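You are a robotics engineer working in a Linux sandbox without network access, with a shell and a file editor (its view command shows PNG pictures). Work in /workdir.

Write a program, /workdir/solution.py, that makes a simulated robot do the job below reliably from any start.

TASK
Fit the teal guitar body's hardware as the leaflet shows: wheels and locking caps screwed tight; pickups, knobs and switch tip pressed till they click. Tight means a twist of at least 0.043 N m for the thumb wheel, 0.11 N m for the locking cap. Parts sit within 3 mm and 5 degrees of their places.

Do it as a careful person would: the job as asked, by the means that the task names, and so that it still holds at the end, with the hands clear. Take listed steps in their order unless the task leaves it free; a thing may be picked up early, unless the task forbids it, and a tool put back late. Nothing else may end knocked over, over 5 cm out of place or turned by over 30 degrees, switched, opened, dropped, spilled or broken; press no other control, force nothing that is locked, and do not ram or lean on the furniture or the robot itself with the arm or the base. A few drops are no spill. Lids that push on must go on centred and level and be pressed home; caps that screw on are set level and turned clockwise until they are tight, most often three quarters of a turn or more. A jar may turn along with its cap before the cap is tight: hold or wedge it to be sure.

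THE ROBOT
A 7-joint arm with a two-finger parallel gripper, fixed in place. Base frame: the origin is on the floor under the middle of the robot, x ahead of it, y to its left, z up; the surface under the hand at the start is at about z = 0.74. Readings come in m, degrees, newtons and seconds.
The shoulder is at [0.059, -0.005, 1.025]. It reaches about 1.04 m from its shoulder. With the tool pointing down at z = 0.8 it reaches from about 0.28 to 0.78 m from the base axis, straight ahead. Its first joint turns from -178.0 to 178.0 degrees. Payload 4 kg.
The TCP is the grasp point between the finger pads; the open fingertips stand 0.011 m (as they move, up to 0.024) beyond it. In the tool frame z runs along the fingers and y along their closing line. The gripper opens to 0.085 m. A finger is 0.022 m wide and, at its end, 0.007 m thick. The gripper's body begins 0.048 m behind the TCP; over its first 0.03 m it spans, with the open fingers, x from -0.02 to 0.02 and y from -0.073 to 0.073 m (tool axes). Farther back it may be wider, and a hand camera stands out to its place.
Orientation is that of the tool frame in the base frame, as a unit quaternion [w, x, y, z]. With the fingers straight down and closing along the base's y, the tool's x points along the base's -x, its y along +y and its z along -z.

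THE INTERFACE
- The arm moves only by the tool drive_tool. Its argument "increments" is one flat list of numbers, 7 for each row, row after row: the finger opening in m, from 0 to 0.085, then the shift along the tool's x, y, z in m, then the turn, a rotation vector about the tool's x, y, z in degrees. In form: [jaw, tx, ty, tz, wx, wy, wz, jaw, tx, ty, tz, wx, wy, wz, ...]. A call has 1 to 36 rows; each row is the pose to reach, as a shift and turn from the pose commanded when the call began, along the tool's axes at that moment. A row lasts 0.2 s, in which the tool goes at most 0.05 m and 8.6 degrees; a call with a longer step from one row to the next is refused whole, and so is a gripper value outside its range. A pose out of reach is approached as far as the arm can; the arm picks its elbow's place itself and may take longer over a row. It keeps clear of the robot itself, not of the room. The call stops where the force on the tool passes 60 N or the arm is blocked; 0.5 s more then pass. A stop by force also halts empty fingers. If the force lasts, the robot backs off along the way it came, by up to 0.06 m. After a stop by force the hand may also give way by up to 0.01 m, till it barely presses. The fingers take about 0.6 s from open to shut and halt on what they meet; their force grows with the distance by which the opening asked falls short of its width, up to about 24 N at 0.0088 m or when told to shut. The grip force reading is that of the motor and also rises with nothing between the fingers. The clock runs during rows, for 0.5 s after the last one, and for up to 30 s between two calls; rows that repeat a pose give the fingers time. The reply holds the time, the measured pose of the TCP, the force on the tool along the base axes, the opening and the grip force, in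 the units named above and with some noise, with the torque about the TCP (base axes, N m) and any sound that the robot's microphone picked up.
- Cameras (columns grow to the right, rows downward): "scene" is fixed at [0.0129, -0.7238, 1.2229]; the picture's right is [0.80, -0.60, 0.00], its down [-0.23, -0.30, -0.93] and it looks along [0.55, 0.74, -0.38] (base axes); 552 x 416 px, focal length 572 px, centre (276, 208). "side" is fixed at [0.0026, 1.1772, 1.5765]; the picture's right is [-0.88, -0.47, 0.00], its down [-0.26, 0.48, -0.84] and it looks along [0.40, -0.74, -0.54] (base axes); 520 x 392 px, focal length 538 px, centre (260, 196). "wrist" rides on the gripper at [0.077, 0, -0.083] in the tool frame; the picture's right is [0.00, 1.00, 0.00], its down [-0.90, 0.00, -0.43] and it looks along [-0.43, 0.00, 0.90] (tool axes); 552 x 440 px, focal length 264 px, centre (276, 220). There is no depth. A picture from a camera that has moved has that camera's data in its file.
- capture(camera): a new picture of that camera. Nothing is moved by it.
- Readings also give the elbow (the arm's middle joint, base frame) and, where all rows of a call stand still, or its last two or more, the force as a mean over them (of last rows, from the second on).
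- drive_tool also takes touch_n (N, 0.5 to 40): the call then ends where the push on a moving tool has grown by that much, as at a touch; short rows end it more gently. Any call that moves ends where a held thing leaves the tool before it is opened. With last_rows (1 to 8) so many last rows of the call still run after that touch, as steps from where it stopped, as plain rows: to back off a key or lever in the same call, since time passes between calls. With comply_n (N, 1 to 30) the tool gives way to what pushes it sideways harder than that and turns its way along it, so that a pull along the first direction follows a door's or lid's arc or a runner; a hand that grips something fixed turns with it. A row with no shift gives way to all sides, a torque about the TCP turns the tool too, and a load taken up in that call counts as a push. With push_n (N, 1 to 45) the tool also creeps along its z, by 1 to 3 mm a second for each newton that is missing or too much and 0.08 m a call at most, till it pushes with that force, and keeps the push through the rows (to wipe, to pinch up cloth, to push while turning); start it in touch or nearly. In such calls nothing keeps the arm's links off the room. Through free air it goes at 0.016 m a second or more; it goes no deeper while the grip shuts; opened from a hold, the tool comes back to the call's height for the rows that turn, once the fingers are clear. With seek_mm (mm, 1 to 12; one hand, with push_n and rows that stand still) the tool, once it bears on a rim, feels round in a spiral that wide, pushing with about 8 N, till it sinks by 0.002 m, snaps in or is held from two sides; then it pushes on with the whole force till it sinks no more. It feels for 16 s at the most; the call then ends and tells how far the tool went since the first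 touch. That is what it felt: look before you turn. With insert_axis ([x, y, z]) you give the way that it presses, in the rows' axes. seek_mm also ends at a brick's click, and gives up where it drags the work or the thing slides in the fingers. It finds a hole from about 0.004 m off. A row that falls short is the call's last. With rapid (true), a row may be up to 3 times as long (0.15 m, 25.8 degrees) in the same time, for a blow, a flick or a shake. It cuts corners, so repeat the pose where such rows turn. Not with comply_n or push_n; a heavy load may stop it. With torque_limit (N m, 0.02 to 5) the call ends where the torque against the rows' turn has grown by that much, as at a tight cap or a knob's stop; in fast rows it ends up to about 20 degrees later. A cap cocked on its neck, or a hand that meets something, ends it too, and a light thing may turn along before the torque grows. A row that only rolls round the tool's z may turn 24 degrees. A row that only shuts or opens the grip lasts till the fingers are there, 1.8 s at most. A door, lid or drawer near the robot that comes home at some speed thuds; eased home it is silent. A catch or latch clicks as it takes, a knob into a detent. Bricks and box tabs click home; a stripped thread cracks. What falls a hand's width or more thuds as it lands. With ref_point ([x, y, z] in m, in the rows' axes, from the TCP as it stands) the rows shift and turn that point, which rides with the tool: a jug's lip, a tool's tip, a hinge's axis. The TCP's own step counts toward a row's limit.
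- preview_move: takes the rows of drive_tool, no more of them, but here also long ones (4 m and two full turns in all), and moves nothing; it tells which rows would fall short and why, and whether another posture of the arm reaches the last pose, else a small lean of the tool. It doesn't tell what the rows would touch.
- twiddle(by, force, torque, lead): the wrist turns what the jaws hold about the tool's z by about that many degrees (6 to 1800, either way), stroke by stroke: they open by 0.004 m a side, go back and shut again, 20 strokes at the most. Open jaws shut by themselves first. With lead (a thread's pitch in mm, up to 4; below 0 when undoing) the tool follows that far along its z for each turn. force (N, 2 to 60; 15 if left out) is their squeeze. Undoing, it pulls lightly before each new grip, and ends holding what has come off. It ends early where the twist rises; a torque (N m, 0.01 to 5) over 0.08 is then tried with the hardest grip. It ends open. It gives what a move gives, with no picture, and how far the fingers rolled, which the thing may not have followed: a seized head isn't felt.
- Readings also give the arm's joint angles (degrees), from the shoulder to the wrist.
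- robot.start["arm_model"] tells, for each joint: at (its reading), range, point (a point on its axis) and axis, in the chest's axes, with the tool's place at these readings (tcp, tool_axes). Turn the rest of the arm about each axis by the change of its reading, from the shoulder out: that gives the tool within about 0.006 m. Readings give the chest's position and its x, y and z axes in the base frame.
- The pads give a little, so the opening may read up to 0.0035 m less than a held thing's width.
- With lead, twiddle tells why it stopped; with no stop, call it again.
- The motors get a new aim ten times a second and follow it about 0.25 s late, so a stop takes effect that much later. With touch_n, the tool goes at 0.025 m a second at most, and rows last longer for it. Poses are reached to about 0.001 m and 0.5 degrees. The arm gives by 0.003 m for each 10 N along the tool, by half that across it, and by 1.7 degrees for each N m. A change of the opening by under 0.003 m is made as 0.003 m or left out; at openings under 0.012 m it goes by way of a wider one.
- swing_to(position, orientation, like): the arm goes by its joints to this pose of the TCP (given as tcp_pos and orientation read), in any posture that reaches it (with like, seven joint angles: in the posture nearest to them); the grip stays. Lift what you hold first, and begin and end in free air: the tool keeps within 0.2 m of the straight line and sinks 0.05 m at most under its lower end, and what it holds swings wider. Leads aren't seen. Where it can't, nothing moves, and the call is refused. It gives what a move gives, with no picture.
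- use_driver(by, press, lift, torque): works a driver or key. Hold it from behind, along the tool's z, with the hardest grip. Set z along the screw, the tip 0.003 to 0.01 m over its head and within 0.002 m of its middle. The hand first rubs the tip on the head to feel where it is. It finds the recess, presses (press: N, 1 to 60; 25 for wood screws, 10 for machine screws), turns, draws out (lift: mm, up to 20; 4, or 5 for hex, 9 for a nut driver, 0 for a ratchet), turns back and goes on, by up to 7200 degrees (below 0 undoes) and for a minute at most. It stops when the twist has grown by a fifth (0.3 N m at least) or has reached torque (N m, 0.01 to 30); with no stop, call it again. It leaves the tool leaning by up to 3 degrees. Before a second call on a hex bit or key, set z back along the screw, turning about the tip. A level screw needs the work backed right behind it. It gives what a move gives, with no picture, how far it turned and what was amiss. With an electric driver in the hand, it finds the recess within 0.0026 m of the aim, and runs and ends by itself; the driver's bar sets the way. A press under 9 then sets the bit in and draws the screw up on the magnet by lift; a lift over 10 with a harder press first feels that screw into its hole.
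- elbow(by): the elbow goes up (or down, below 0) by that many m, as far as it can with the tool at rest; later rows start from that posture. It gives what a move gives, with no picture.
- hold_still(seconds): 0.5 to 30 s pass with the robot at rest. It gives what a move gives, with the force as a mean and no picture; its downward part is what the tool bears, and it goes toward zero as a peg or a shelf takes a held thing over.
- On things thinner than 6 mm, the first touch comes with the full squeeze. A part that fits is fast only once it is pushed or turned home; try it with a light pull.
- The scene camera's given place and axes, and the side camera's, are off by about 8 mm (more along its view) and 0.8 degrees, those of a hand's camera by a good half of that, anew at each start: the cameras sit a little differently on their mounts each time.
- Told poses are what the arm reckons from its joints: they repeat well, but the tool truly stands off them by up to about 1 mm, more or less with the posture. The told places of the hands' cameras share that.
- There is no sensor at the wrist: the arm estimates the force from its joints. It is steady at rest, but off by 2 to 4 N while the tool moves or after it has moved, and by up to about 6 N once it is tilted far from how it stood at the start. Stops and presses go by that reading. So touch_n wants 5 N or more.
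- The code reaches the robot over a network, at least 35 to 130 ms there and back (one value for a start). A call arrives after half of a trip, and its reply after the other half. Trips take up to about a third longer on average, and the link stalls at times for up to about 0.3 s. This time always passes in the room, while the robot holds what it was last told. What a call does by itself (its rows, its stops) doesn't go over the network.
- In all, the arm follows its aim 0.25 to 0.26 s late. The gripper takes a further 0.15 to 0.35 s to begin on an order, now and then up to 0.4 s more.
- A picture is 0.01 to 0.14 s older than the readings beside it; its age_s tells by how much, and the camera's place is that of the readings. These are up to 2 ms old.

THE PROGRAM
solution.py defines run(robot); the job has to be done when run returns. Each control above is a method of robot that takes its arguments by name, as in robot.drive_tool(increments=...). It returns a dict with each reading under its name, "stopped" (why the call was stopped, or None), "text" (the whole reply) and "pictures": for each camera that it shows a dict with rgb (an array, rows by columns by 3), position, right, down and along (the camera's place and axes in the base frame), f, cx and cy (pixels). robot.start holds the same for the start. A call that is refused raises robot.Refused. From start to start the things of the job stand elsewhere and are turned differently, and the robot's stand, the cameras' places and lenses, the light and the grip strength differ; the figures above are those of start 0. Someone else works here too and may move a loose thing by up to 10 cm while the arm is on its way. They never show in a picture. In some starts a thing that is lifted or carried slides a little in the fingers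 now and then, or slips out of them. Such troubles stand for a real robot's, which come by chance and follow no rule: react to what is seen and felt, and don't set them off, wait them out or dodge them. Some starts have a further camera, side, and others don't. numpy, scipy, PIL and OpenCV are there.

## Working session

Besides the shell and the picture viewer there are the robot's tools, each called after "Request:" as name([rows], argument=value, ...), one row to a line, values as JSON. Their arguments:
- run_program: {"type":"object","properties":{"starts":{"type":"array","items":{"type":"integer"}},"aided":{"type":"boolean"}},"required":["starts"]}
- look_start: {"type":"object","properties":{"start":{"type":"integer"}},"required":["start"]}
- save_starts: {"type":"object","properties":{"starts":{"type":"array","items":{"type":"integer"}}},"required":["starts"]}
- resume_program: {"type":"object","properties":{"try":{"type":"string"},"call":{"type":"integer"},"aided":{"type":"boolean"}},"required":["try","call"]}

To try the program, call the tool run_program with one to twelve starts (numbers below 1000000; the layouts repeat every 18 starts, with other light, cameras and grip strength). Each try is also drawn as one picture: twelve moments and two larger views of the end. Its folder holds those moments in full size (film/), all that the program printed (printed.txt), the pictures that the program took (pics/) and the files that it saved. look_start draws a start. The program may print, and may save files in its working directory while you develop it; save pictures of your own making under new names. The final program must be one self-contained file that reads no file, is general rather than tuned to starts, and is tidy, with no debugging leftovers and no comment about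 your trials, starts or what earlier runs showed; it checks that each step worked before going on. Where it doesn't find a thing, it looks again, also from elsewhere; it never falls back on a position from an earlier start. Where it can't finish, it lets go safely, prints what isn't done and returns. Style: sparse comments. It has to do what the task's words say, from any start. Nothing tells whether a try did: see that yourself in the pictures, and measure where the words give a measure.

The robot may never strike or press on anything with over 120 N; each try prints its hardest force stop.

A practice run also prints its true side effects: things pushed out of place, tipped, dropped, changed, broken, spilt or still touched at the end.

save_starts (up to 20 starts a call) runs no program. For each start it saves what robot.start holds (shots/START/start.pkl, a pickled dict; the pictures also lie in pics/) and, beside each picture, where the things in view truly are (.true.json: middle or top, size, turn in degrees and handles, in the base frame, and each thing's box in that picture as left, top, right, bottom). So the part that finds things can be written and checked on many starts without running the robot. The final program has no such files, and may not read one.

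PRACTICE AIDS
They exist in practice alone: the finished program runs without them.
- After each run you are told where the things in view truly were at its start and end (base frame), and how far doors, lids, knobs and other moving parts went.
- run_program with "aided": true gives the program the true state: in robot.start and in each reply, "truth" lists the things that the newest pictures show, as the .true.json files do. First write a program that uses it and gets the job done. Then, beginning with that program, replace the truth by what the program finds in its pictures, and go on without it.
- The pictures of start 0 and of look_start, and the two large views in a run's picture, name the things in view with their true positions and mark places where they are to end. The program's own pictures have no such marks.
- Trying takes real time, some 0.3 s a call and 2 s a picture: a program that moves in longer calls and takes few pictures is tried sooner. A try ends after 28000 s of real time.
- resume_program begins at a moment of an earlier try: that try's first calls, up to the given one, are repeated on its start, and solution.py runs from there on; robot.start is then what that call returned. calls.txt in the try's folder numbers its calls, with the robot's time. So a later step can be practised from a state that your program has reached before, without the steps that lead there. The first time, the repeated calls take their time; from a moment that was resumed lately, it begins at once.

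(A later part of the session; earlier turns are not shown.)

```bash
cd /workdir && cat src/i_fit.py
```

```text
# ---------------------------------------------------------------- fitting

class Seat:
    """A part's place on the body. Heights of its underside: on the rim, slipped on, and home (mm)."""

    def __init__(self, kind, x, y, rim, loose, home, twist=None, push=None):
        self.kind, self.shape, self.x, self.y = kind, KINDS[kind][0], x, y
        self.rim, self.loose, self.home = MM * rim, MM * loose, MM * home
        self.twist, self.push = twist, push

    def pose(self, body, height=None):
        height = self.home if height is None else height
        return body.at(self.x, self.y) + (height + self.shape.height / 2) * UP, body.R


# In the leaflet's order.
SEATS = [*(Seat("thumb wheel", -48, y, 20, 4.7, 2.3, twist=0.043) for y in (37, -37)),
         Seat("saddle bridge", -48, 0, 20, 10.5, 10.5),
         Seat("stop tailpiece", -96, 0, 24, 4.2, 4.2),
         *(Seat("locking cap", -96, y, 24, 19.3, 16.2, twist=0.11) for y in (41, -41)),
         Seat("black pickup", 0, 0, 0, -16, -17, push=26),
         Seat("cream pickup", 92, 0, 0, -16, -17, push=26),
         *(Seat("volume knob", x, y, 10, 4.5, 2.8, push=18) for x, y in ((-38, -90), (-70, -130))),
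         *(Seat("tone knob", x, y, 10, 4.5, 2.8, push=18) for x, y in ((-100, -87), (-134, -121))),
         Seat("switch tip", *SWITCH, 18, 14.7, 8.5, push=18)]


def likely_middle(stops):
    """The best guess at a seat's middle, from the places where the part has stopped short on it.

    The lead-in is a cone: the nearer the part is to the middle, the deeper it stops.
    """
    spots, stops = MM * np.moveaxis(np.mgrid[-4:4.1:0.2, -4:4.1:0.2], 0, -1), np.reshape(stops, (-1, 3))
    apart, belief = norm(spots[:, :, None] - stops[:, :2], axis=-1), 0
    prior = (1 + (norm(spots, axis=-1) / 0.0018) ** 2) ** -2.5 * (1 - 0.8 * np.exp(-(apart / 0.0006) ** 2)).prod(-1)
    for slope, weight in ((1, 1), (0.5, 0.2), (0, 0.02)):
        apex = stops[:, 2] - slope * np.minimum(apart, 0.0025)
        misfit = apex - apex.sum(-1, keepdims=True) / max(len(stops), 1)
        belief += weight * prior * ((1 + (misfit / 0.0005) ** 2) ** -2.5).prod(-1)
    return np.r_[spots.reshape(-1, 2)[cv2.GaussianBlur(belief, (0, 0), 2).argmax()], 0]


class Fitter(Bench):
    def __init__(self, robot):
        super().__init__(robot)
        self.last, self.doubted, self.rechecked = None, np.zeros(3), None

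    def forget(self, part):
        self.parts.remove(part)
        self.last = part.p

    def held_pose(self):
        return self.arm.p + self.arm.R @ self.grasp.offset, self.arm.R @ self.grasp.axes

    def look_in_hand(self):
        """A picture, with how far along the tool's x it shows the held part off its place, and how clearly."""
        view, shape = self.shot(), self.held.shape
        view.hand = self.arm.p, self.arm.R, self.arm.width
        p, R = self.held_pose()
        if shape.round:
            R = self.arm.R * (-1, 1, -1)
        else:
            R = R * np.sign(R[:, 0] @ self.arm.R[:, 1]) ** np.array([1, 1, 0])
        stiffness = (100, 2000, 5000) if shape.round else (2000, 100, 5000)
        q, S = refine([view], shape, p, R, stiffness=stiffness + (300,) * 3)
        return view, (q - p) @ self.arm.R[:, 0], evidence([view], shape, q, S)[0]

    def feel_down(self, p, step=0.002, force=5):
        """Moves to a point until something is touched; returns how far short it ended."""
        self.arm.move(p, step=step, touch_n=force)
        if self.held and self.arm.width < self.grasp.width - 0.005 or "left the tool" in (self.arm.stopped or ""):
            raise Trouble("the part slipped out")
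        return self.arm.p[2] - p[2]

    def pick(self, part, grasp):
        arm = self.arm
        away = unit(UP - grasp.R[2, 1] * grasp.R[:, 1])
        arm.jaw = grasp.jaw
        self.travel(grasp.p + 0.035 * away, grasp.R)
        view = self.shot()
        view.hand, view.scene = (arm.p, arm.R, arm.width), self.heights(part)
        if not still_there([view], part) and norm(part.p - self.doubted) > 0.0015:
            self.doubted = part.p
            self.forget(part)
            return False
        part.tried.append(grasp.R)
        self.go(arm.path([(grasp.p + 0.018 * away, grasp.R)]))
        short = self.feel_down(grasp.p, 0.004, 7)
        if arm.stopped:
            arm.move(arm.p + (0.001 if short < 0.003 else 0.03) * away)
        if short < 0.003:
            arm.grip(0)
            if abs(arm.width - grasp.width) < (0.002 if grasp.straight else 0.005):
                grasp.offset = grasp.offset + (grasp.p - arm.p) @ arm.R * (1, 0, 1)
                self.held, self.grasp = part, grasp
                return True
            arm.grip(grasp.jaw)
            arm.move(arm.aim_p + 0.03 * away)
        self.forget(part)
        return False

    def release(self):
        """Opens the jaws and draws the hand back."""
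        arm, part = self.arm, self.held
        rolled = abs(arm.R[2, 1]) > 0.3
        part.place(*self.held_pose())
        self.held = None
        if rolled:
            arm.move(arm.p + 0.001 * UP)
        arm.grip(arm.width + (0.0045 if rolled else 0.01))
        arm.move(arm.aim_p + 0.03 * (-arm.R[:, 2] if rolled else UP), step=0.004 if rolled else 0.01)

    def put_down(self):
        """Sets the held part down on a free place, upright if the grasp allows it."""
        part, table = self.held, self.table
        busy = (table.odd > 0.04) | (table.clutter > 0) | grown(~table.top, 0.06)
        rest = plan_rest(part.shape, self.grasp, self.heights(), busy, self.arm.p)
        if rest is None:
            raise Trouble("there is no free place to put the part down")
        p, R = rest
        self.travel(p + 0.012 * UP, R)
        self.feel_down(p - 0.005 * UP)
        part.place(*self.held_pose())
        if not part.shape.round and abs(part.R[2, 1]) > 0.9:
            self.lay_over(part)
        self.release()
        self.forget(part)

    def lay_over(self, part):
        """Leans a held bar that stands on its end towards its underside; it turns between the pads."""
        arm, corners = self.arm, part.corners()
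        lever = arm.p + 0.018 * arm.R[:, 2] - corners[corners[:, 2].argmin()]
        hinge = unit(np.cross(part.R[:, 2], UP))
        arm.drive([(arm.p + turn(hinge, a) @ lever - lever - MM * UP, arm.R) for a in range(3, 34, 3)], touch_n=25)

    def drag(self, part):
        """Slides a part out of a tight place under the shut fingertips; False if there is no way."""
        arm, plan = self.arm, plan_drag(part, self.heights(part), grown(~self.table.top, 0.03))
        if plan is None:
            return False
        p, R, shift = plan
        arm.jaw = 0.0
        self.travel(p + 0.012 * UP, R)
        if self.feel_down(p - 0.005 * UP) > MM:
            arm.drive(arm.path([(arm.p + shift, R)], 0.004), push_n=8)
            part.place(part.p + (arm.p - p) * (1, 1, 0), part.R)
        self.forget(part)
        arm.move(arm.p + 0.03 * UP)
        return True

    def fetch(self, kind):
        """Ends holding a part of this kind upright and from above; first stands it up if need be."""
        tried = []
        for _ in range(16):
            if abs(self.arm.joints[2]) > 25:
                self.rise()
            if self.last is not None:
                near, self.last = self.last, None
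                if not self.look_at(near, 0.05 * (not tried)) and not self.loose(kind):
                    self.search(lambda: self.loose(kind), near)
            if not self.loose(kind):
                self.search(lambda: self.loose(kind))
            if not self.loose(kind):
                raise Unfinished(f"no {kind} was found")
            plans = [(part, plan_grasp(part, self.heights(part), tried)) for part in self.loose(kind)]
            part, grasp = max(plans, key=lambda plan: (plan[1].straight if plan[1] else -1, plan[0].score))
            if (not grasp or len(tried) > 2) and self.drag(part):
                tried = []
            elif not grasp:
                raise Unfinished(f"the {kind} cannot be gripped")
            elif not self.pick(part, grasp):
                tried += part.tried
            elif grasp.straight:
                return
            else:
                self.put_down()
                tried = []
        raise Unfinished(f"the {kind} could not be picked up")

    def hand_over(self, seat, height, offset):
        """The tool pose that has the part over its seat, turned so that the hand has room."""
        p, R = seat.pose(self.body, height)
        heights, hand = cv2.dilate(self.heights(), disc(0.003)), hand_points(seat.shape.width + 0.012)
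        low = seat.pose(self.body)[0] + offset[2] * UP
        yaws = azimuth(p) + np.arange(-90, 91, 15) if seat.shape.round else heading(R[:, 0]) + np.array([-90, 90])
        yaw = min(yaws, key=lambda yaw: abs(wrap(yaw - azimuth(p))) / 1e5
                  - min(clearance(heights, low, tool_axes(yaw), hand), 0) * seat.shape.round)
        return p - tool_axes(yaw) @ offset, tool_axes(yaw)

    def set_on(self, seat):
        """Carries the held part to its seat and feels it on; False if it had to be put down again."""
        arm, grasp = self.arm, self.grasp
        _, before, clear = self.look_in_hand()
        self.travel(*self.hand_over(seat, seat.rim + 0.012, grasp.offset))
        view, after, still = self.look_in_hand()
        if abs(arm.width - grasp.width) > 0.002 or abs(after - before) > 0.0013 or still < min(0.75 * clear, 0.55):
            self.put_down()
            return False
        self.held.place(*self.held_pose())
        if not self.measure_body([view], (6, 3, 2, 2)) and self.rechecked is not seat:
            self.rechecked = seat
            self.put_down()
            self.search()
            return False
        grasp.offset = grasp.offset + ((before + after) / 4, 0, 0)
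        rim, R = self.hand_over(seat, seat.rim, grasp.offset)
        arm.clicked, stops = False, []
        for _ in range(24):
            aim = rim + likely_middle(stops)
            self.go(arm.path([(aim + 0.003 * UP, R)]))
            self.feel_down(aim + (seat.loose - seat.rim - 0.003) * UP, force=10 if seat.shape.round else 5)
            if arm.p[2] < rim[2] - min(0.005, 0.55 * (seat.rim - seat.loose)):
                return True
            stops.append(arm.p - rim)
            self.go(arm.path([(arm.p + 0.003 * UP, R)]))
        self.put_down()
        return False

    def press(self, force):
        for force in (force, force + 5):
            for _ in range(2):
                if not self.arm.clicked:
                    self.arm.drive([(self.arm.aim_p, self.arm.aim_R)] * 5, push_n=force)
        return self.arm.clicked

    def press_on_top(self, seat, height):
        """Presses a part that is on its seat with the shut fingertips."""
        arm = self.arm
        top, R = self.hand_over(seat, height, (tip_length(0) + seat.shape.height / 2) * UP)
        arm.jaw, arm.clicked = 0.0, False
        self.travel(top + 0.012 * UP, R)
        self.feel_down(top - 0.004 * UP)
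        self.press(seat.push + 10)
        arm.move(arm.p + 0.03 * UP)
        return True

    def screw(self, seat):
        """Turns a part that is on its thread; it is tight once the twist rises again from a fresh grip."""
        arm, shape = self.arm, seat.shape
        p, R = self.hand_over(seat, seat.home + 0.0015, (tip_length(shape.width) + shape.grip[0]) * UP)
        arm.jaw = shape.width + 0.01
        if norm(p - arm.p) > 0.02:
            self.travel(p + 0.02 * UP, R)
        self.go(arm.path([(np.r_[p[:2], arm.aim_p[2]], R)]))
        arm.read(arm.reply)
        self.feel_down(p, 0.004, 7)
        level = np.r_[p[:2], max(p[2], arm.p[2])]

        def twist(by, torque):
            # The hand wanders from stroke to stroke, and must not come to rub on anything.
            arm.move(level, tool_axes(heading(arm.R[:, 0])))
            arm.read(self.robot.twiddle(by=by, force=15, torque=float(torque), lead=0.8))
            return arm.stopped or ""

        # Pads that keep slipping are asked for a smaller margin.
        for torque in seat.twist * np.repeat((1.37, 1.15), 5):
            stop = twist(360, torque)
            if "rose" in stop:
                twist(25, 1.5 * torque)
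                stop = twist(90, torque)
            if stop:
                break
        arm.grip(shape.width + 0.012)
        arm.move(arm.p + 0.035 * UP)
        unwound = arm.joints[6]
        arm.drive([(arm.aim_p, turn(UP, -a) @ arm.aim_R) for a in np.linspace(0, unwound, 11)[1:]])
        return "rose" in stop

    def height_on(self, seat):
        """The height at which a part sits level on its seat, or None if none does."""
        shape = seat.shape
        for twist in (0, 45):
            views = self.close_ups(seat.pose(self.body)[0], shape.reach, twist)
            if not self.measure_body(views, (5, 3, 2), hidden=[Part(seat.kind, *seat.pose(self.body))]):
                self.search()
                continue
            for view in views:
                view.scene = cv2.erode(self.heights(), disc(0.003))
            fits = [refine(views, shape, *seat.pose(self.body, height))
                    for height in np.arange(seat.home, seat.loose + 0.004, 0.003)]
            p, R = max(fits, key=lambda fit: evidence(views, shape, *fit)[0])
            off = p - seat.pose(self.body)[0]
            if norm(off[:2]) < 0.002 and angle_between(R[:, 2], UP) < 5 and evidence(views, shape, p, R)[0] > 0.48:
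                return seat.home + off[2]
        return None

    def install(self, seat):
        """Brings a part to its seat and fastens it; returns whether it was felt to be fast."""
        arm = self.arm
        for _ in range(8):
            self.fetch(seat.kind)
            if self.set_on(seat):
                break
        else:
            raise Unfinished(f"the {seat.kind} would not go on")
        part, clicked = self.held, self.press(seat.push) if seat.push else True
        if seat.twist:
            self.held = None
            arm.grip(arm.width + 0.01)
        else:
            self.release()
        self.parts.remove(part)
        return self.screw(seat) if seat.twist else clicked

    def fit(self, seat):
        """Works on a seat until its part has been felt to be fast and is seen to be home."""
        height, unsure = None, False
        for _ in range(14):
            try:
                if unsure:
                    fast = not (seat.twist or seat.push)
                elif height is None:
                    fast = self.install(seat)
                else:
                    fast = self.screw(seat) if seat.twist else self.press_on_top(seat, height)
                height, unsure = self.height_on(seat), False
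            except (Trouble, self.robot.Refused):
                # What is let fall near its seat may land on it.
                height, unsure = None, unsure or norm((self.arm.p - seat.pose(self.body)[0])[:2]) < 0.06
                self.recover()
                continue
            home = height is not None and abs(height - seat.home) < 0.0018
            if home and fast:
                self.parts.append(Part(seat.kind, *seat.pose(self.body)))
                self.parts[-1].seat, self.last = seat, None
                return
            if height is None or not (seat.twist or seat.push):
                height, self.last = None, seat.pose(self.body)[0] if self.last is None else self.last
        raise Unfinished(f"the {seat.kind} would not go home")

    def recover(self):
        """After a stop or a drop: sets down what is still held, and gets the hand clear."""
        arm, part = self.arm, self.held
        if part and arm.width > self.grasp.width - 0.005 and "left the tool" not in (arm.stopped or ""):
            arm.move(arm.p + 0.02 * UP)
            try:
                return self.put_down()
            except Trouble:
                arm.move(np.r_[arm.p[:2], TABLE], step=0.005, touch_n=5)
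        if self.held:
            part.place(*self.held_pose())
            part.p[2] = read_map(self.heights(), part.p) + 0.007
            self.held = None
            arm.grip(self.grasp.width + 0.01)
            self.forget(part)
        arm.move(arm.p + 0.04 * UP)


def run(robot):
    fitter, left = Fitter(robot), list(SEATS)
    try:
        fitter.search(lambda: all(len(fitter.loose(kind)) >= count for kind, (_, _, count) in KINDS.items()))
        while left:
            fitter.fit(left[0])
            left.pop(0)
    except Exception as trouble:
        print(f"Stopped: {trouble}. Not fitted: {', '.join(seat.kind for seat in left)}.")
        fitter.recover()
    fitter.rise()
```

```bash
cd /workdir && cat src/h_work.py src/d_hand.py dev.py t_dev.py t_drop.py
```

```text
# ---------------------------------------------------------------- looking and travelling

class Bench:
    """What is known of the work place, and how to get about in it."""

    def __init__(self, robot):
        self.robot, self.arm = robot, Arm(robot)
        self.mount = np.zeros(6)
        self.body = self.table = self.held = self.grasp = None
        self.parts, self.empty, self.surveys, self.measured = [], [], 0, False

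    def heights(self, without=None):
        heights = self.table.heights(self.body)
        for part in self.parts:
            if part is not without and part is not self.held:
                part.stamp(heights)
        return heights

    def travel(self, p, R):
        """Goes to a pose, keeping just above whatever lies on the way."""
        arm, (points, margins) = self.arm, hand_points(self.arm.jaw if self.held is None else self.arm.width)
        heights, gap = np.maximum(self.heights(), TABLE + 0.055), 0.012
        if self.held:
            load = self.held.shape.P @ self.grasp.axes.T + self.grasp.offset
            points, margins = np.vstack([points, load]), np.r_[margins, np.zeros(len(load))]
            heights, gap = np.maximum(self.heights(), TABLE + BODY_HEIGHT), 0.008
        heights, start = cv2.dilate(heights, disc(0.012)), (arm.aim_p, arm.aim_R)
        ends = np.array([start[0], p]) - SHOULDER
        stops = np.linspace(*[(heading(e), norm(e[:2]), e[2]) for e in ends],
                            2 + int(abs(heading(ends[0]) - heading(ends[1])) / 35))
        routes = []
        for limit in (None, 0.6, 0.45):
            via = [(SHOULDER + bearing(b) * np.clip(r, 0.36, limit or 0.7) + z * UP, tool_axes(b)) for b, r, z in stops]
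            poses = [start] + arm.path([*(via if limit else via[1:-1]), (p, R)], 0.02)
            need = np.array([q[2] + max(gap - clearance(heights, q, S, (points, margins)), 0) for q, S in poses])
            apart = np.abs(np.arange(len(poses))[:, None] - np.arange(len(poses)))
            z = (need - 0.015 * np.maximum(apart - 1, 0)).max(1)
            poses = [(np.r_[q[:2], height], S) for (q, S), height in zip(poses, z)]
            misses = sum(posture(q, S) is None for q, S in poses[1:])
            routes.append((misses + z.max() / 0.05 + len(poses) / 10, len(routes), poses))
        poses = min(routes)[2]
        step = 0.02 if self.held else 0.04
        self.go(arm.path([poses[0], *poses[1::1 if self.held else 2], poses[-1], (p, R)], step))

    def go(self, poses):
        self.arm.drive(poses)
        if self.arm.stopped:
            raise Trouble(self.arm.stopped.split(";")[0])

    def shot(self):
        self.arm.move()
        return View(self.arm.picture(), self.mount)

    def rise(self):
        """Lifts the empty hand, and brings the arm back to its usual posture."""
        arm = self.arm
        arm.move(np.r_[arm.aim_p[:2], max(arm.aim_p[2], 1.0)], jaw=0.085)
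        side = np.clip(azimuth(arm.p), -50, 50)
        try:
            arm.swing(SHOULDER + 0.38 * bearing(side), tool_axes(side))
        except self.robot.Refused:
            arm.move(SHOULDER + 0.38 * bearing(side), tool_axes(side))

    def map_table(self):
        """Looks over the whole table, each time from other places."""
        arm, views = self.arm, []
        self.rise()
        shift, self.surveys = (0, 7, -7, 3, -3)[self.surveys % 5], self.surveys + 1
        sweep = np.linspace(55, -55, 6) * np.sign(azimuth(arm.p) or 1)
        for k, (radius, tilt) in enumerate(((0.38, 10), (0.53, 20), (0.66, 33))):
            for side in sweep * (-1) ** k + shift:
                arm.move(*camera_pose(SHOULDER + radius * bearing(side) + 0.085 * UP, side, tilt))
                views.append(self.shot())
        arm.move(SHOULDER + 0.45 * bearing(side), tool_axes(side))
        body = find_body(views)
        if body:
            body.fit(views, (12, 8, 5, 3, 2), self.mount.copy())
        if not body or body.align(views) < 0.4:
            raise Trouble("the guitar body was not found")
        self.table = Table(views, body)
        if not self.measured or norm(body.p - self.body.p) > 0.004 or np.trace(body.R.T @ self.body.R) < 2.999:
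            self.body, self.measured = body, False
            self.calibrate(views)

    def calibrate(self, survey):
        """Measures the body from all round, the first time together with the camera's mount."""
        for part in self.parts:
            if part.seat:
                part.place(*part.seat.pose(self.body))
        middle, views = self.body.p - (0.02, 0, 0), []
        heights, hand = self.heights(), hand_points(0.085)
        for yaw, tilt, z in ((-115, 0, 0.18), (-90, 30, 0.12), (-40, 0, 0.18), (0, 0, 0.08),
                             (40, 0, 0.18), (90, 30, 0.12), (115, 0, 0.18)):
            p, R = middle + z * UP, tool_axes(azimuth(middle) + yaw, tilt)
            if posture(p, R) and clearance(heights, p, R, hand) > 0.015:
                self.travel(p, R)
                views.append(self.shot())
        mount, reaches = self.mount.copy(), (12, 8, 5, 3, 2, 2)
        if not mount.any():
            # Only views from different places tell a roll of the camera from a turn of the body.
            self.body.fit(views + survey, reaches, mount)
        if len(views) < 3 or not self.measure_body(views, reaches):
            raise Trouble("the guitar body could not be measured")
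        self.mount, self.measured = mount, True

    def measure_body(self, views, reaches, hidden=()):
        scene = np.zeros(GRID.shape[:2], np.float32)
        for part in (*self.parts, *hidden):
            part.stamp(scene)
        for view in views:
            view.scene = cv2.dilate(scene, disc(0.003))
        body = Body(self.body.p, self.body.R)
        body.fit(views, reaches)
        if body.align(views) < (0.5 if len(views) > 1 else 0.3):
            return False
        self.body = body
        return True

    def close_ups(self, target, size=0.03, twist=0):
        poses = viewpoints(target, self.heights(), size, twist)
        poses.sort(key=lambda pose: wrap(heading(pose[1][:, 0]) - azimuth(target)))
        if wrap(heading(self.arm.R[:, 0]) - azimuth(self.arm.p)) > 0:
            poses.reverse()
        views = []
        for p, R in poses:
            self.arm.jaw = 0.085
            self.travel(p, R)
            views.append(self.shot())
        return views

    def look_at(self, target, lenience=0.0):
        """Adds the parts that lie at a place to those known; in doubt it looks from more sides."""
        views, found = [], []
        for twist in (0, 45):
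            views += self.close_ups(target, twist=twist)
            again, ground = len(views) < 3, self.table.heights(self.body)
            if read_map(ground, target) > TABLE + 0.02:
                self.body.align(views)
            for part in recognise(views, target, ground, self.heights(), self.parts) if len(views) > 1 else []:
                margin = part.score - part.shape.sure
                if not twist and (len(views) < 3 or margin < 0.08 or not part.upright):
                    target, again = target if again else part.p, True
                elif margin > -lenience * self.lacks(part.kind):
                    if part.upright:
                        part.level()
                    self.parts = [other for other in self.parts if not other.overlaps(part)] + [part]
                    found.append(part)
            if not again:
                break
        return found

    def lacks(self, kind):
        return sum(part.kind == kind for part in self.parts) < KINDS[kind][2]

    def loose(self, kind):
        return [part for part in self.parts if part.kind == kind and not part.seat]

    def search(self, done=lambda: True, near=None):
        """Maps the table and looks closely at what stands out, until a condition holds."""
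        for patience, thorough in ((6, False), (8, False), (14, False), (50, True)):
            before = self.table
            if thorough:
                self.empty = []
            try:
                self.map_table()
                for blob in self.table.blobs(before, near):
                    if done() or not patience:
                        break
                    if (all(part.distance(blob) > 0.008 for part in self.parts if part.seat or not thorough)
                            and all(norm(blob - place) > 0.012 for place in self.empty)):
                        self.empty.append(blob)
                        if self.look_at(blob, 0.05 * thorough):
                            self.empty.pop()
                        else:
                            patience -= 1
            except Trouble:
                continue
            if done():
                return
        if not self.measured:
            raise Unfinished("the guitar body was not found")
# ---------------------------------------------------------------- room for the hand

# A finger's thickness at distances behind its tip, in mm; its backing is narrower than its pad.
FINGER = np.array([(0, 7.5), (4, 7.5), (4.5, 12), (11, 13.5), (24, 17), (38, 24), (50, 33), (58, 45)])


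def hand_points(jaw):
    """Points on the hand in the tool frame, and the clearance that each needs."""
    points, tip = [], tip_length(jaw) / MM
    for back in (0, 4.5, 8, 13, 18, 24, 31, 38, 44, 50, 58):
        for x in np.linspace(-11, 11, 9 if back < 18 else 5) * (1 if back < 38 else 1.3):
            thick = np.interp(back if abs(x) < 9 or back > 30 else 0, *FINGER.T)
            for out in (0, thick / 2, thick):
                y = min(jaw / MM / 2 + out, 73)
                points += [(x, side * y, tip - back, 0.06 * back) for side in (-1, 1)]
    knuckle = 64 + 110 * jaw
    points += [(x, y, z, 5) for x in (-20, 20) for y in np.linspace(-knuckle, knuckle, 9) for z in (-55, -78)]
    points += [(x, y, z, 6) for x, z in ((55, -70), (87, -77), (99, -96), (-48, -77)) for y in range(-48, 49, 16)]
    points += [(*circle(47, 12)[k], z, 8) for k in range(12) for z in (-110, -170, -230)]
    points = MM * np.array(points)
    return points[:, :3], points[:, 3]


def behind_fingers(eye, P, p, R, jaw):
    eye, ray = (eye - p) @ R, (P - eye) @ R
    t = (np.linspace(-0.012, 0.012, 7) - eye[0]) / np.minimum(ray[:, :1], -1e-6)
    _, y, z = np.moveaxis(eye + t[..., None] * ray[:, None], -1, 0)
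    back, out = (tip_length(jaw) - z) / MM, (np.abs(y) - jaw / 2) / MM
    finger = (back > -1) & (out > -0.6) & (out < np.interp(back, *FINGER.T) + 3)
    return ((t < 1) & (finger | (back > 45))).any(1)


def clearance(heights, p, R, hand):
    P = hand[0] @ R.T + p
    return float((P[:, 2] - read_map(heights, P) - hand[1]).min())


def sees(p, R, P):
    """How far off the picture's best part the points lie with the tool at a pose; below 1 is in view."""
    d = ((P - p) @ R - CAMERA) @ turn([0, 1, 0], -25.5)
    u, v = np.abs(d[:, 1] / d[:, 2]), -d[:, 0] / d[:, 2]
    below = np.where(u < 0.22, 0.5, 0.08 + np.maximum(u - 0.55, 0) * 0.6)
    return float(np.max([u / 0.95, -v / 0.75, (v + 0.3) / (below + 0.3)])) if d[:, 2].min() > 0 else 9.0


def viewpoints(target, heights, size=0.03, twist=0):
    """Up to four tool poses from which the camera sees a place from different sides."""
    hand, poses, facing = hand_points(0.085), [], azimuth(target)
    around = target + lifted(circle(size, 6))
    for side in (45, 135, 225, 315):
        options = []
        for out, up, penalty in ((0.11, 0.16, 0), (0.07, 0.19, 1), (0.11, 0.24, 2), (0.15, 0.16, 3)):
            for swerve in (0, 25, -25, 50, -50):
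                eye = target + out * bearing(facing + side + twist + swerve) + up * UP
                for yaw in (0, 40, -40, 80, -80):
                    for tilt in (0, 15, 30, 45):
                        p, R = camera_pose(eye, facing + yaw, tilt)
                        off = sees(p, R, around)
                        if off < 1:
                            options.append((penalty + abs(swerve) / 40 + abs(yaw) / 200 + off / 2, p, R))
        for _, p, R in sorted(options, key=lambda option: option[0]):
            if (posture(p, R) and p[2] > max(target[2], TABLE + BODY_HEIGHT) + 0.035
                    and clearance(heights, p, R, hand) > 0.025
                    and all(norm(p + R @ CAMERA - q - S @ CAMERA) > 0.05 for q, S in poses)):
                poses.append((p, R))
                break
    return poses
import pickle,glob,time,sys
from mont import mont,crop
exec('\n\n'.join(open(f).read() for f in sorted(glob.glob('/workdir/src/*.py'))))
def data(s): return pickle.load(open(glob.glob(f'/workdir/runs/00[56]_start{s}/data.pkl')[0],'rb'))
import json,os
def pics(run,lo=0,hi=99999):
    out=[]
    for f in sorted(glob.glob(f'/workdir/runs/{run}/pics/*_wrist.json'),key=lambda f:int(os.path.basename(f).split('_')[0]))[1:][lo:hi]:
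        d=json.load(open(f)); d['rgb']=cv2.imread(f[:-4]+'png')[...,::-1].copy(); out.append(d)
    return out
def state(run,n):
    fs=sorted((int(os.path.basename(f)[5:-4]),f) for f in glob.glob(f'/workdir/runs/{run}/state*.pkl'))
    S=pickle.load(open([f for k,f in fs if k<=n][-1],'rb')); b=Fitter.__new__(Fitter); b.mount=S['mount']; b.body=Body(*S['body']); b.held=None
    b.table=Table.__new__(Table); vars(b.table).update(S['table']); b.parts=[]
    for k,p,R,s in S['parts']: b.parts.append(Part(k,p,R)); b.parts[-1].seat=None if s is None else SEATS[s]
    return b
def bright(im,g=.7): return (255*(np.clip(im,0,255)/255)**g).astype(np.uint8)
# ---- development logging only
import pickle,traceback,time as _time
LOG=open('log.txt','w')
def log(*a): print(*a,file=LOG,flush=True)
def fmt(v,n=3):
    if isinstance(v,Part): return f"<{v.kind} {v.p.round(4).tolist()} T{v.tilt:.0f} s{v.score:.2f}>"
    if isinstance(v,Seat): return f"[{v.kind} {v.x},{v.y}]"
    if isinstance(v,Grasp): return f"G(straight={v.straight} tilt{angle_between(v.R[:,2],-UP):.0f} yaw{heading(v.R[:,0]):.0f} jaw{v.jaw} off{(v.offset*1e3).round(1).tolist()})"
    if isinstance(v,View): return 'V'
    if isinstance(v,np.ndarray): return str(v.round(4).tolist()) if v.size<4 else 'A'
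    if isinstance(v,(list,tuple)): return '('+' '.join(fmt(x) for x in v[:6])+')'
    if isinstance(v,(float,np.floating)): return f"{v:.4f}"
    return str(v) if isinstance(v,(int,str,bool,np.bool_,type(None))) else '_'
class Spy:
    def __init__(s,r): s.r=r; s.start=r.start; s.Refused=r.Refused; s.n=0; s.pics=0; s.t=0; s.truth=[]; s.F=None
    def __getattr__(s,n):
        def f(**k):
            d=getattr(s.r,n)(**k); s.n+=1
            if n=='capture': s.pics+=1; s.truth=d.get('truth',[])
            else:
                s.t=d['time']; ex=[l[:75] for l in d['text'].split('\n') if l.startswith(('heard','stopped','fingers rolled','row','fell'))]
                if n=='twiddle' or 'push_n' in k or any('changed by as much' not in l for l in ex): log('      !',n,k.get('push_n',''),d['tcp_pos'],d['grip_width'],d['wrist_force'],ex)
            return d
        return f
DEPTH=[0]
def trace(cls,name,extra=None):
    g=getattr(cls,name)
    def f(self,*a,**k):
        r=self.robot; head=f"{'  '*DEPTH[0]}c{r.n} p{r.pics} {name} {' '.join(fmt(x) for x in a)}"; DEPTH[0]+=1
        if name in ('fit','fetch','set_on','put_down','search','screw','recover','press_on_top'): log(head); head=None
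        try: out=g(self,*a,**k)
        except Exception as e: log(f"{'  '*DEPTH[0]}{name} RAISED {type(e).__name__} {e}",'' if isinstance(e,(Trouble,Unfinished)) else traceback.format_exc()); raise
        finally: DEPTH[0]-=1
        if head: log(head,'->',fmt(out),extra(self,*a) if extra else '')
        return out
    setattr(cls,name,f)
def state(s): pickle.dump(dict(mount=s.mount,body=(s.body.p,s.body.R),parts=[(p.kind,p.p,p.R,p.seat and SEATS.index(p.seat)) for p in s.parts],table={k:(v.astype(np.float32) if v.dtype==float else v) for k,v in vars(s.table).items()}),open(f'state{s.robot.n}.pkl','wb'))
def rel(s,*a):
    if not s.held: return ''
    d=(s.held_pose()[0]-s.body.p)@s.body.R*1e3; q=min(SEATS,key=lambda q:norm(d[:2]-(q.x,q.y))); o=s.body.R@(d-(q.x,q.y,0))@s.arm.R
    return f"tool xy {o[:2].round(1)} h {d[2]-s.held.shape.height*500:.1f} F{s.arm.reply['wrist_force']}" if norm(o[:2])<6 else ''
for n in ('fit','fetch','set_on','put_down','search','screw','recover','press_on_top','look_at','look_in_hand','rise','drag','lay_over'): trace(Fitter,n)
trace(Fitter,'pick',lambda s,*a:f"w{s.arm.width} j{np.round(s.arm.joints).tolist()}"); trace(Fitter,'feel_down',rel)
EV=[None]; _ev=evidence
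def evidence(*a):
    r=_ev(*a); EV[0]=(r[0],a[2],angle_between(a[3][:,2],UP)); return r
trace(Fitter,'height_on',lambda s,seat:fmt((EV[0][0],((EV[0][1]-seat.pose(s.body)[0])/MM).round(1),EV[0][2])))
trace(Fitter,'map_table',lambda s:(state(s),fmt(s.body.p),(s.mount*1e3).round(1).tolist()))
_fit=Fitter.fit
def fit2(s,seat):
    if DEV.get('states'): state(s)
    _fit(s,seat)
Fitter.fit=fit2
SH=[1]; _bf=Body.align
def bf(*a):
    SH[0]=_bf(*a); return SH[0]
Body.align=bf
_mb=Fitter.measure_body
def mb(s,v,*a,**k):
    p=s.body.p; ok=_mb(s,v,*a,**k)
    if not ok or norm(s.body.p-p)>.0015 or SH[0]<.72: log('      body',ok,round(SH[0],2),((s.body.p-p)*1e3).round(1))
    return ok
Fitter.measure_body=mb
DEV={'states':True}
_run=run
def run(robot):
    spy=Spy(robot); t=_time.time()
    try: _run(spy)
    except Exception: log(traceback.format_exc()); print(traceback.format_exc()[-400:])
    log('END',spy.n,spy.pics,spy.t,round(_time.time()-t))
# ---- practice harness: lets carried parts fall on purpose
RNG=[None]; DROPS={}; KNOWN=[]; LOW=[False]
_go=Bench.go; _travel=Bench.travel
def travel(s,p,R):
    LOW[0]=True
    try: _travel(s,p,R)
    finally: LOW[0]=False
def go(s,poses):
    arm=s.arm
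    if RNG[0] is None: RNG[0]=np.random.default_rng(int(abs(s.mount[0])*1e9))
    if s.held and LOW[0] and len(poses)>4 and RNG[0].random()<(0.75,0.15,0)[min(DROPS.get('n',0),2)]:
        DROPS['n']=DROPS.get('n',0)+1
        k=int(RNG[0].integers(1,len(poses)-1))
        if k>3: arm.drive(poses[:k-3])
        a=max(k-3,0); rows=[v for i,(p,R) in enumerate(poses[a:k+2]) for v in arm.row(p,R,arm.jaw if a+i<k-1 else min(arm.width+.006,.085))]
        arm.jaw=min(arm.width+.006,.085); arm.read(s.robot.drive_tool(increments=rows))
        arm.stopped='the held thing left the tool'; log('      DROP',s.held.kind,arm.p.round(3),k,len(poses))
        raise Trouble(arm.stopped)
    _go(s,poses)
Bench.go=go; Bench.travel=travel
_shot=Bench.shot
def shot(s):
    v=_shot(s)
    for t in s.robot.truth if isinstance(s.robot.truth,list) else s.robot.truth.get('things',[]):
        c=np.array(t['centre'])
        if not s.held and all(n!=t['name'] or norm(c-q)>.002 for n,q in KNOWN):
            KNOWN.append((t['name'],c))
            if DROPS: log('      TRUTH',t['name'],c.round(3).tolist(),'yaw',t.get('yaw'),'tilt',t.get('tilt'),'body',((c-s.body.p)@s.body.R*1e3).round().tolist())
    return v
Bench.shot=shot
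_fit3=Fitter.fit
def fit3(s,seat):
    DROPS['n']=0
    try: _fit3(s,seat)
    except Unfinished as e:
        print('FAILED',e); log('FAILED',e); s.recover(); s.last=None
        if seat.kind in('thumb wheel','stop tailpiece'): SKIP.add({'thumb wheel':'saddle bridge','stop tailpiece':'locking cap'}[seat.kind])
SKIP=set()
Fitter.fit=lambda s,seat:None if seat.kind in SKIP else fit3(s,seat)
```

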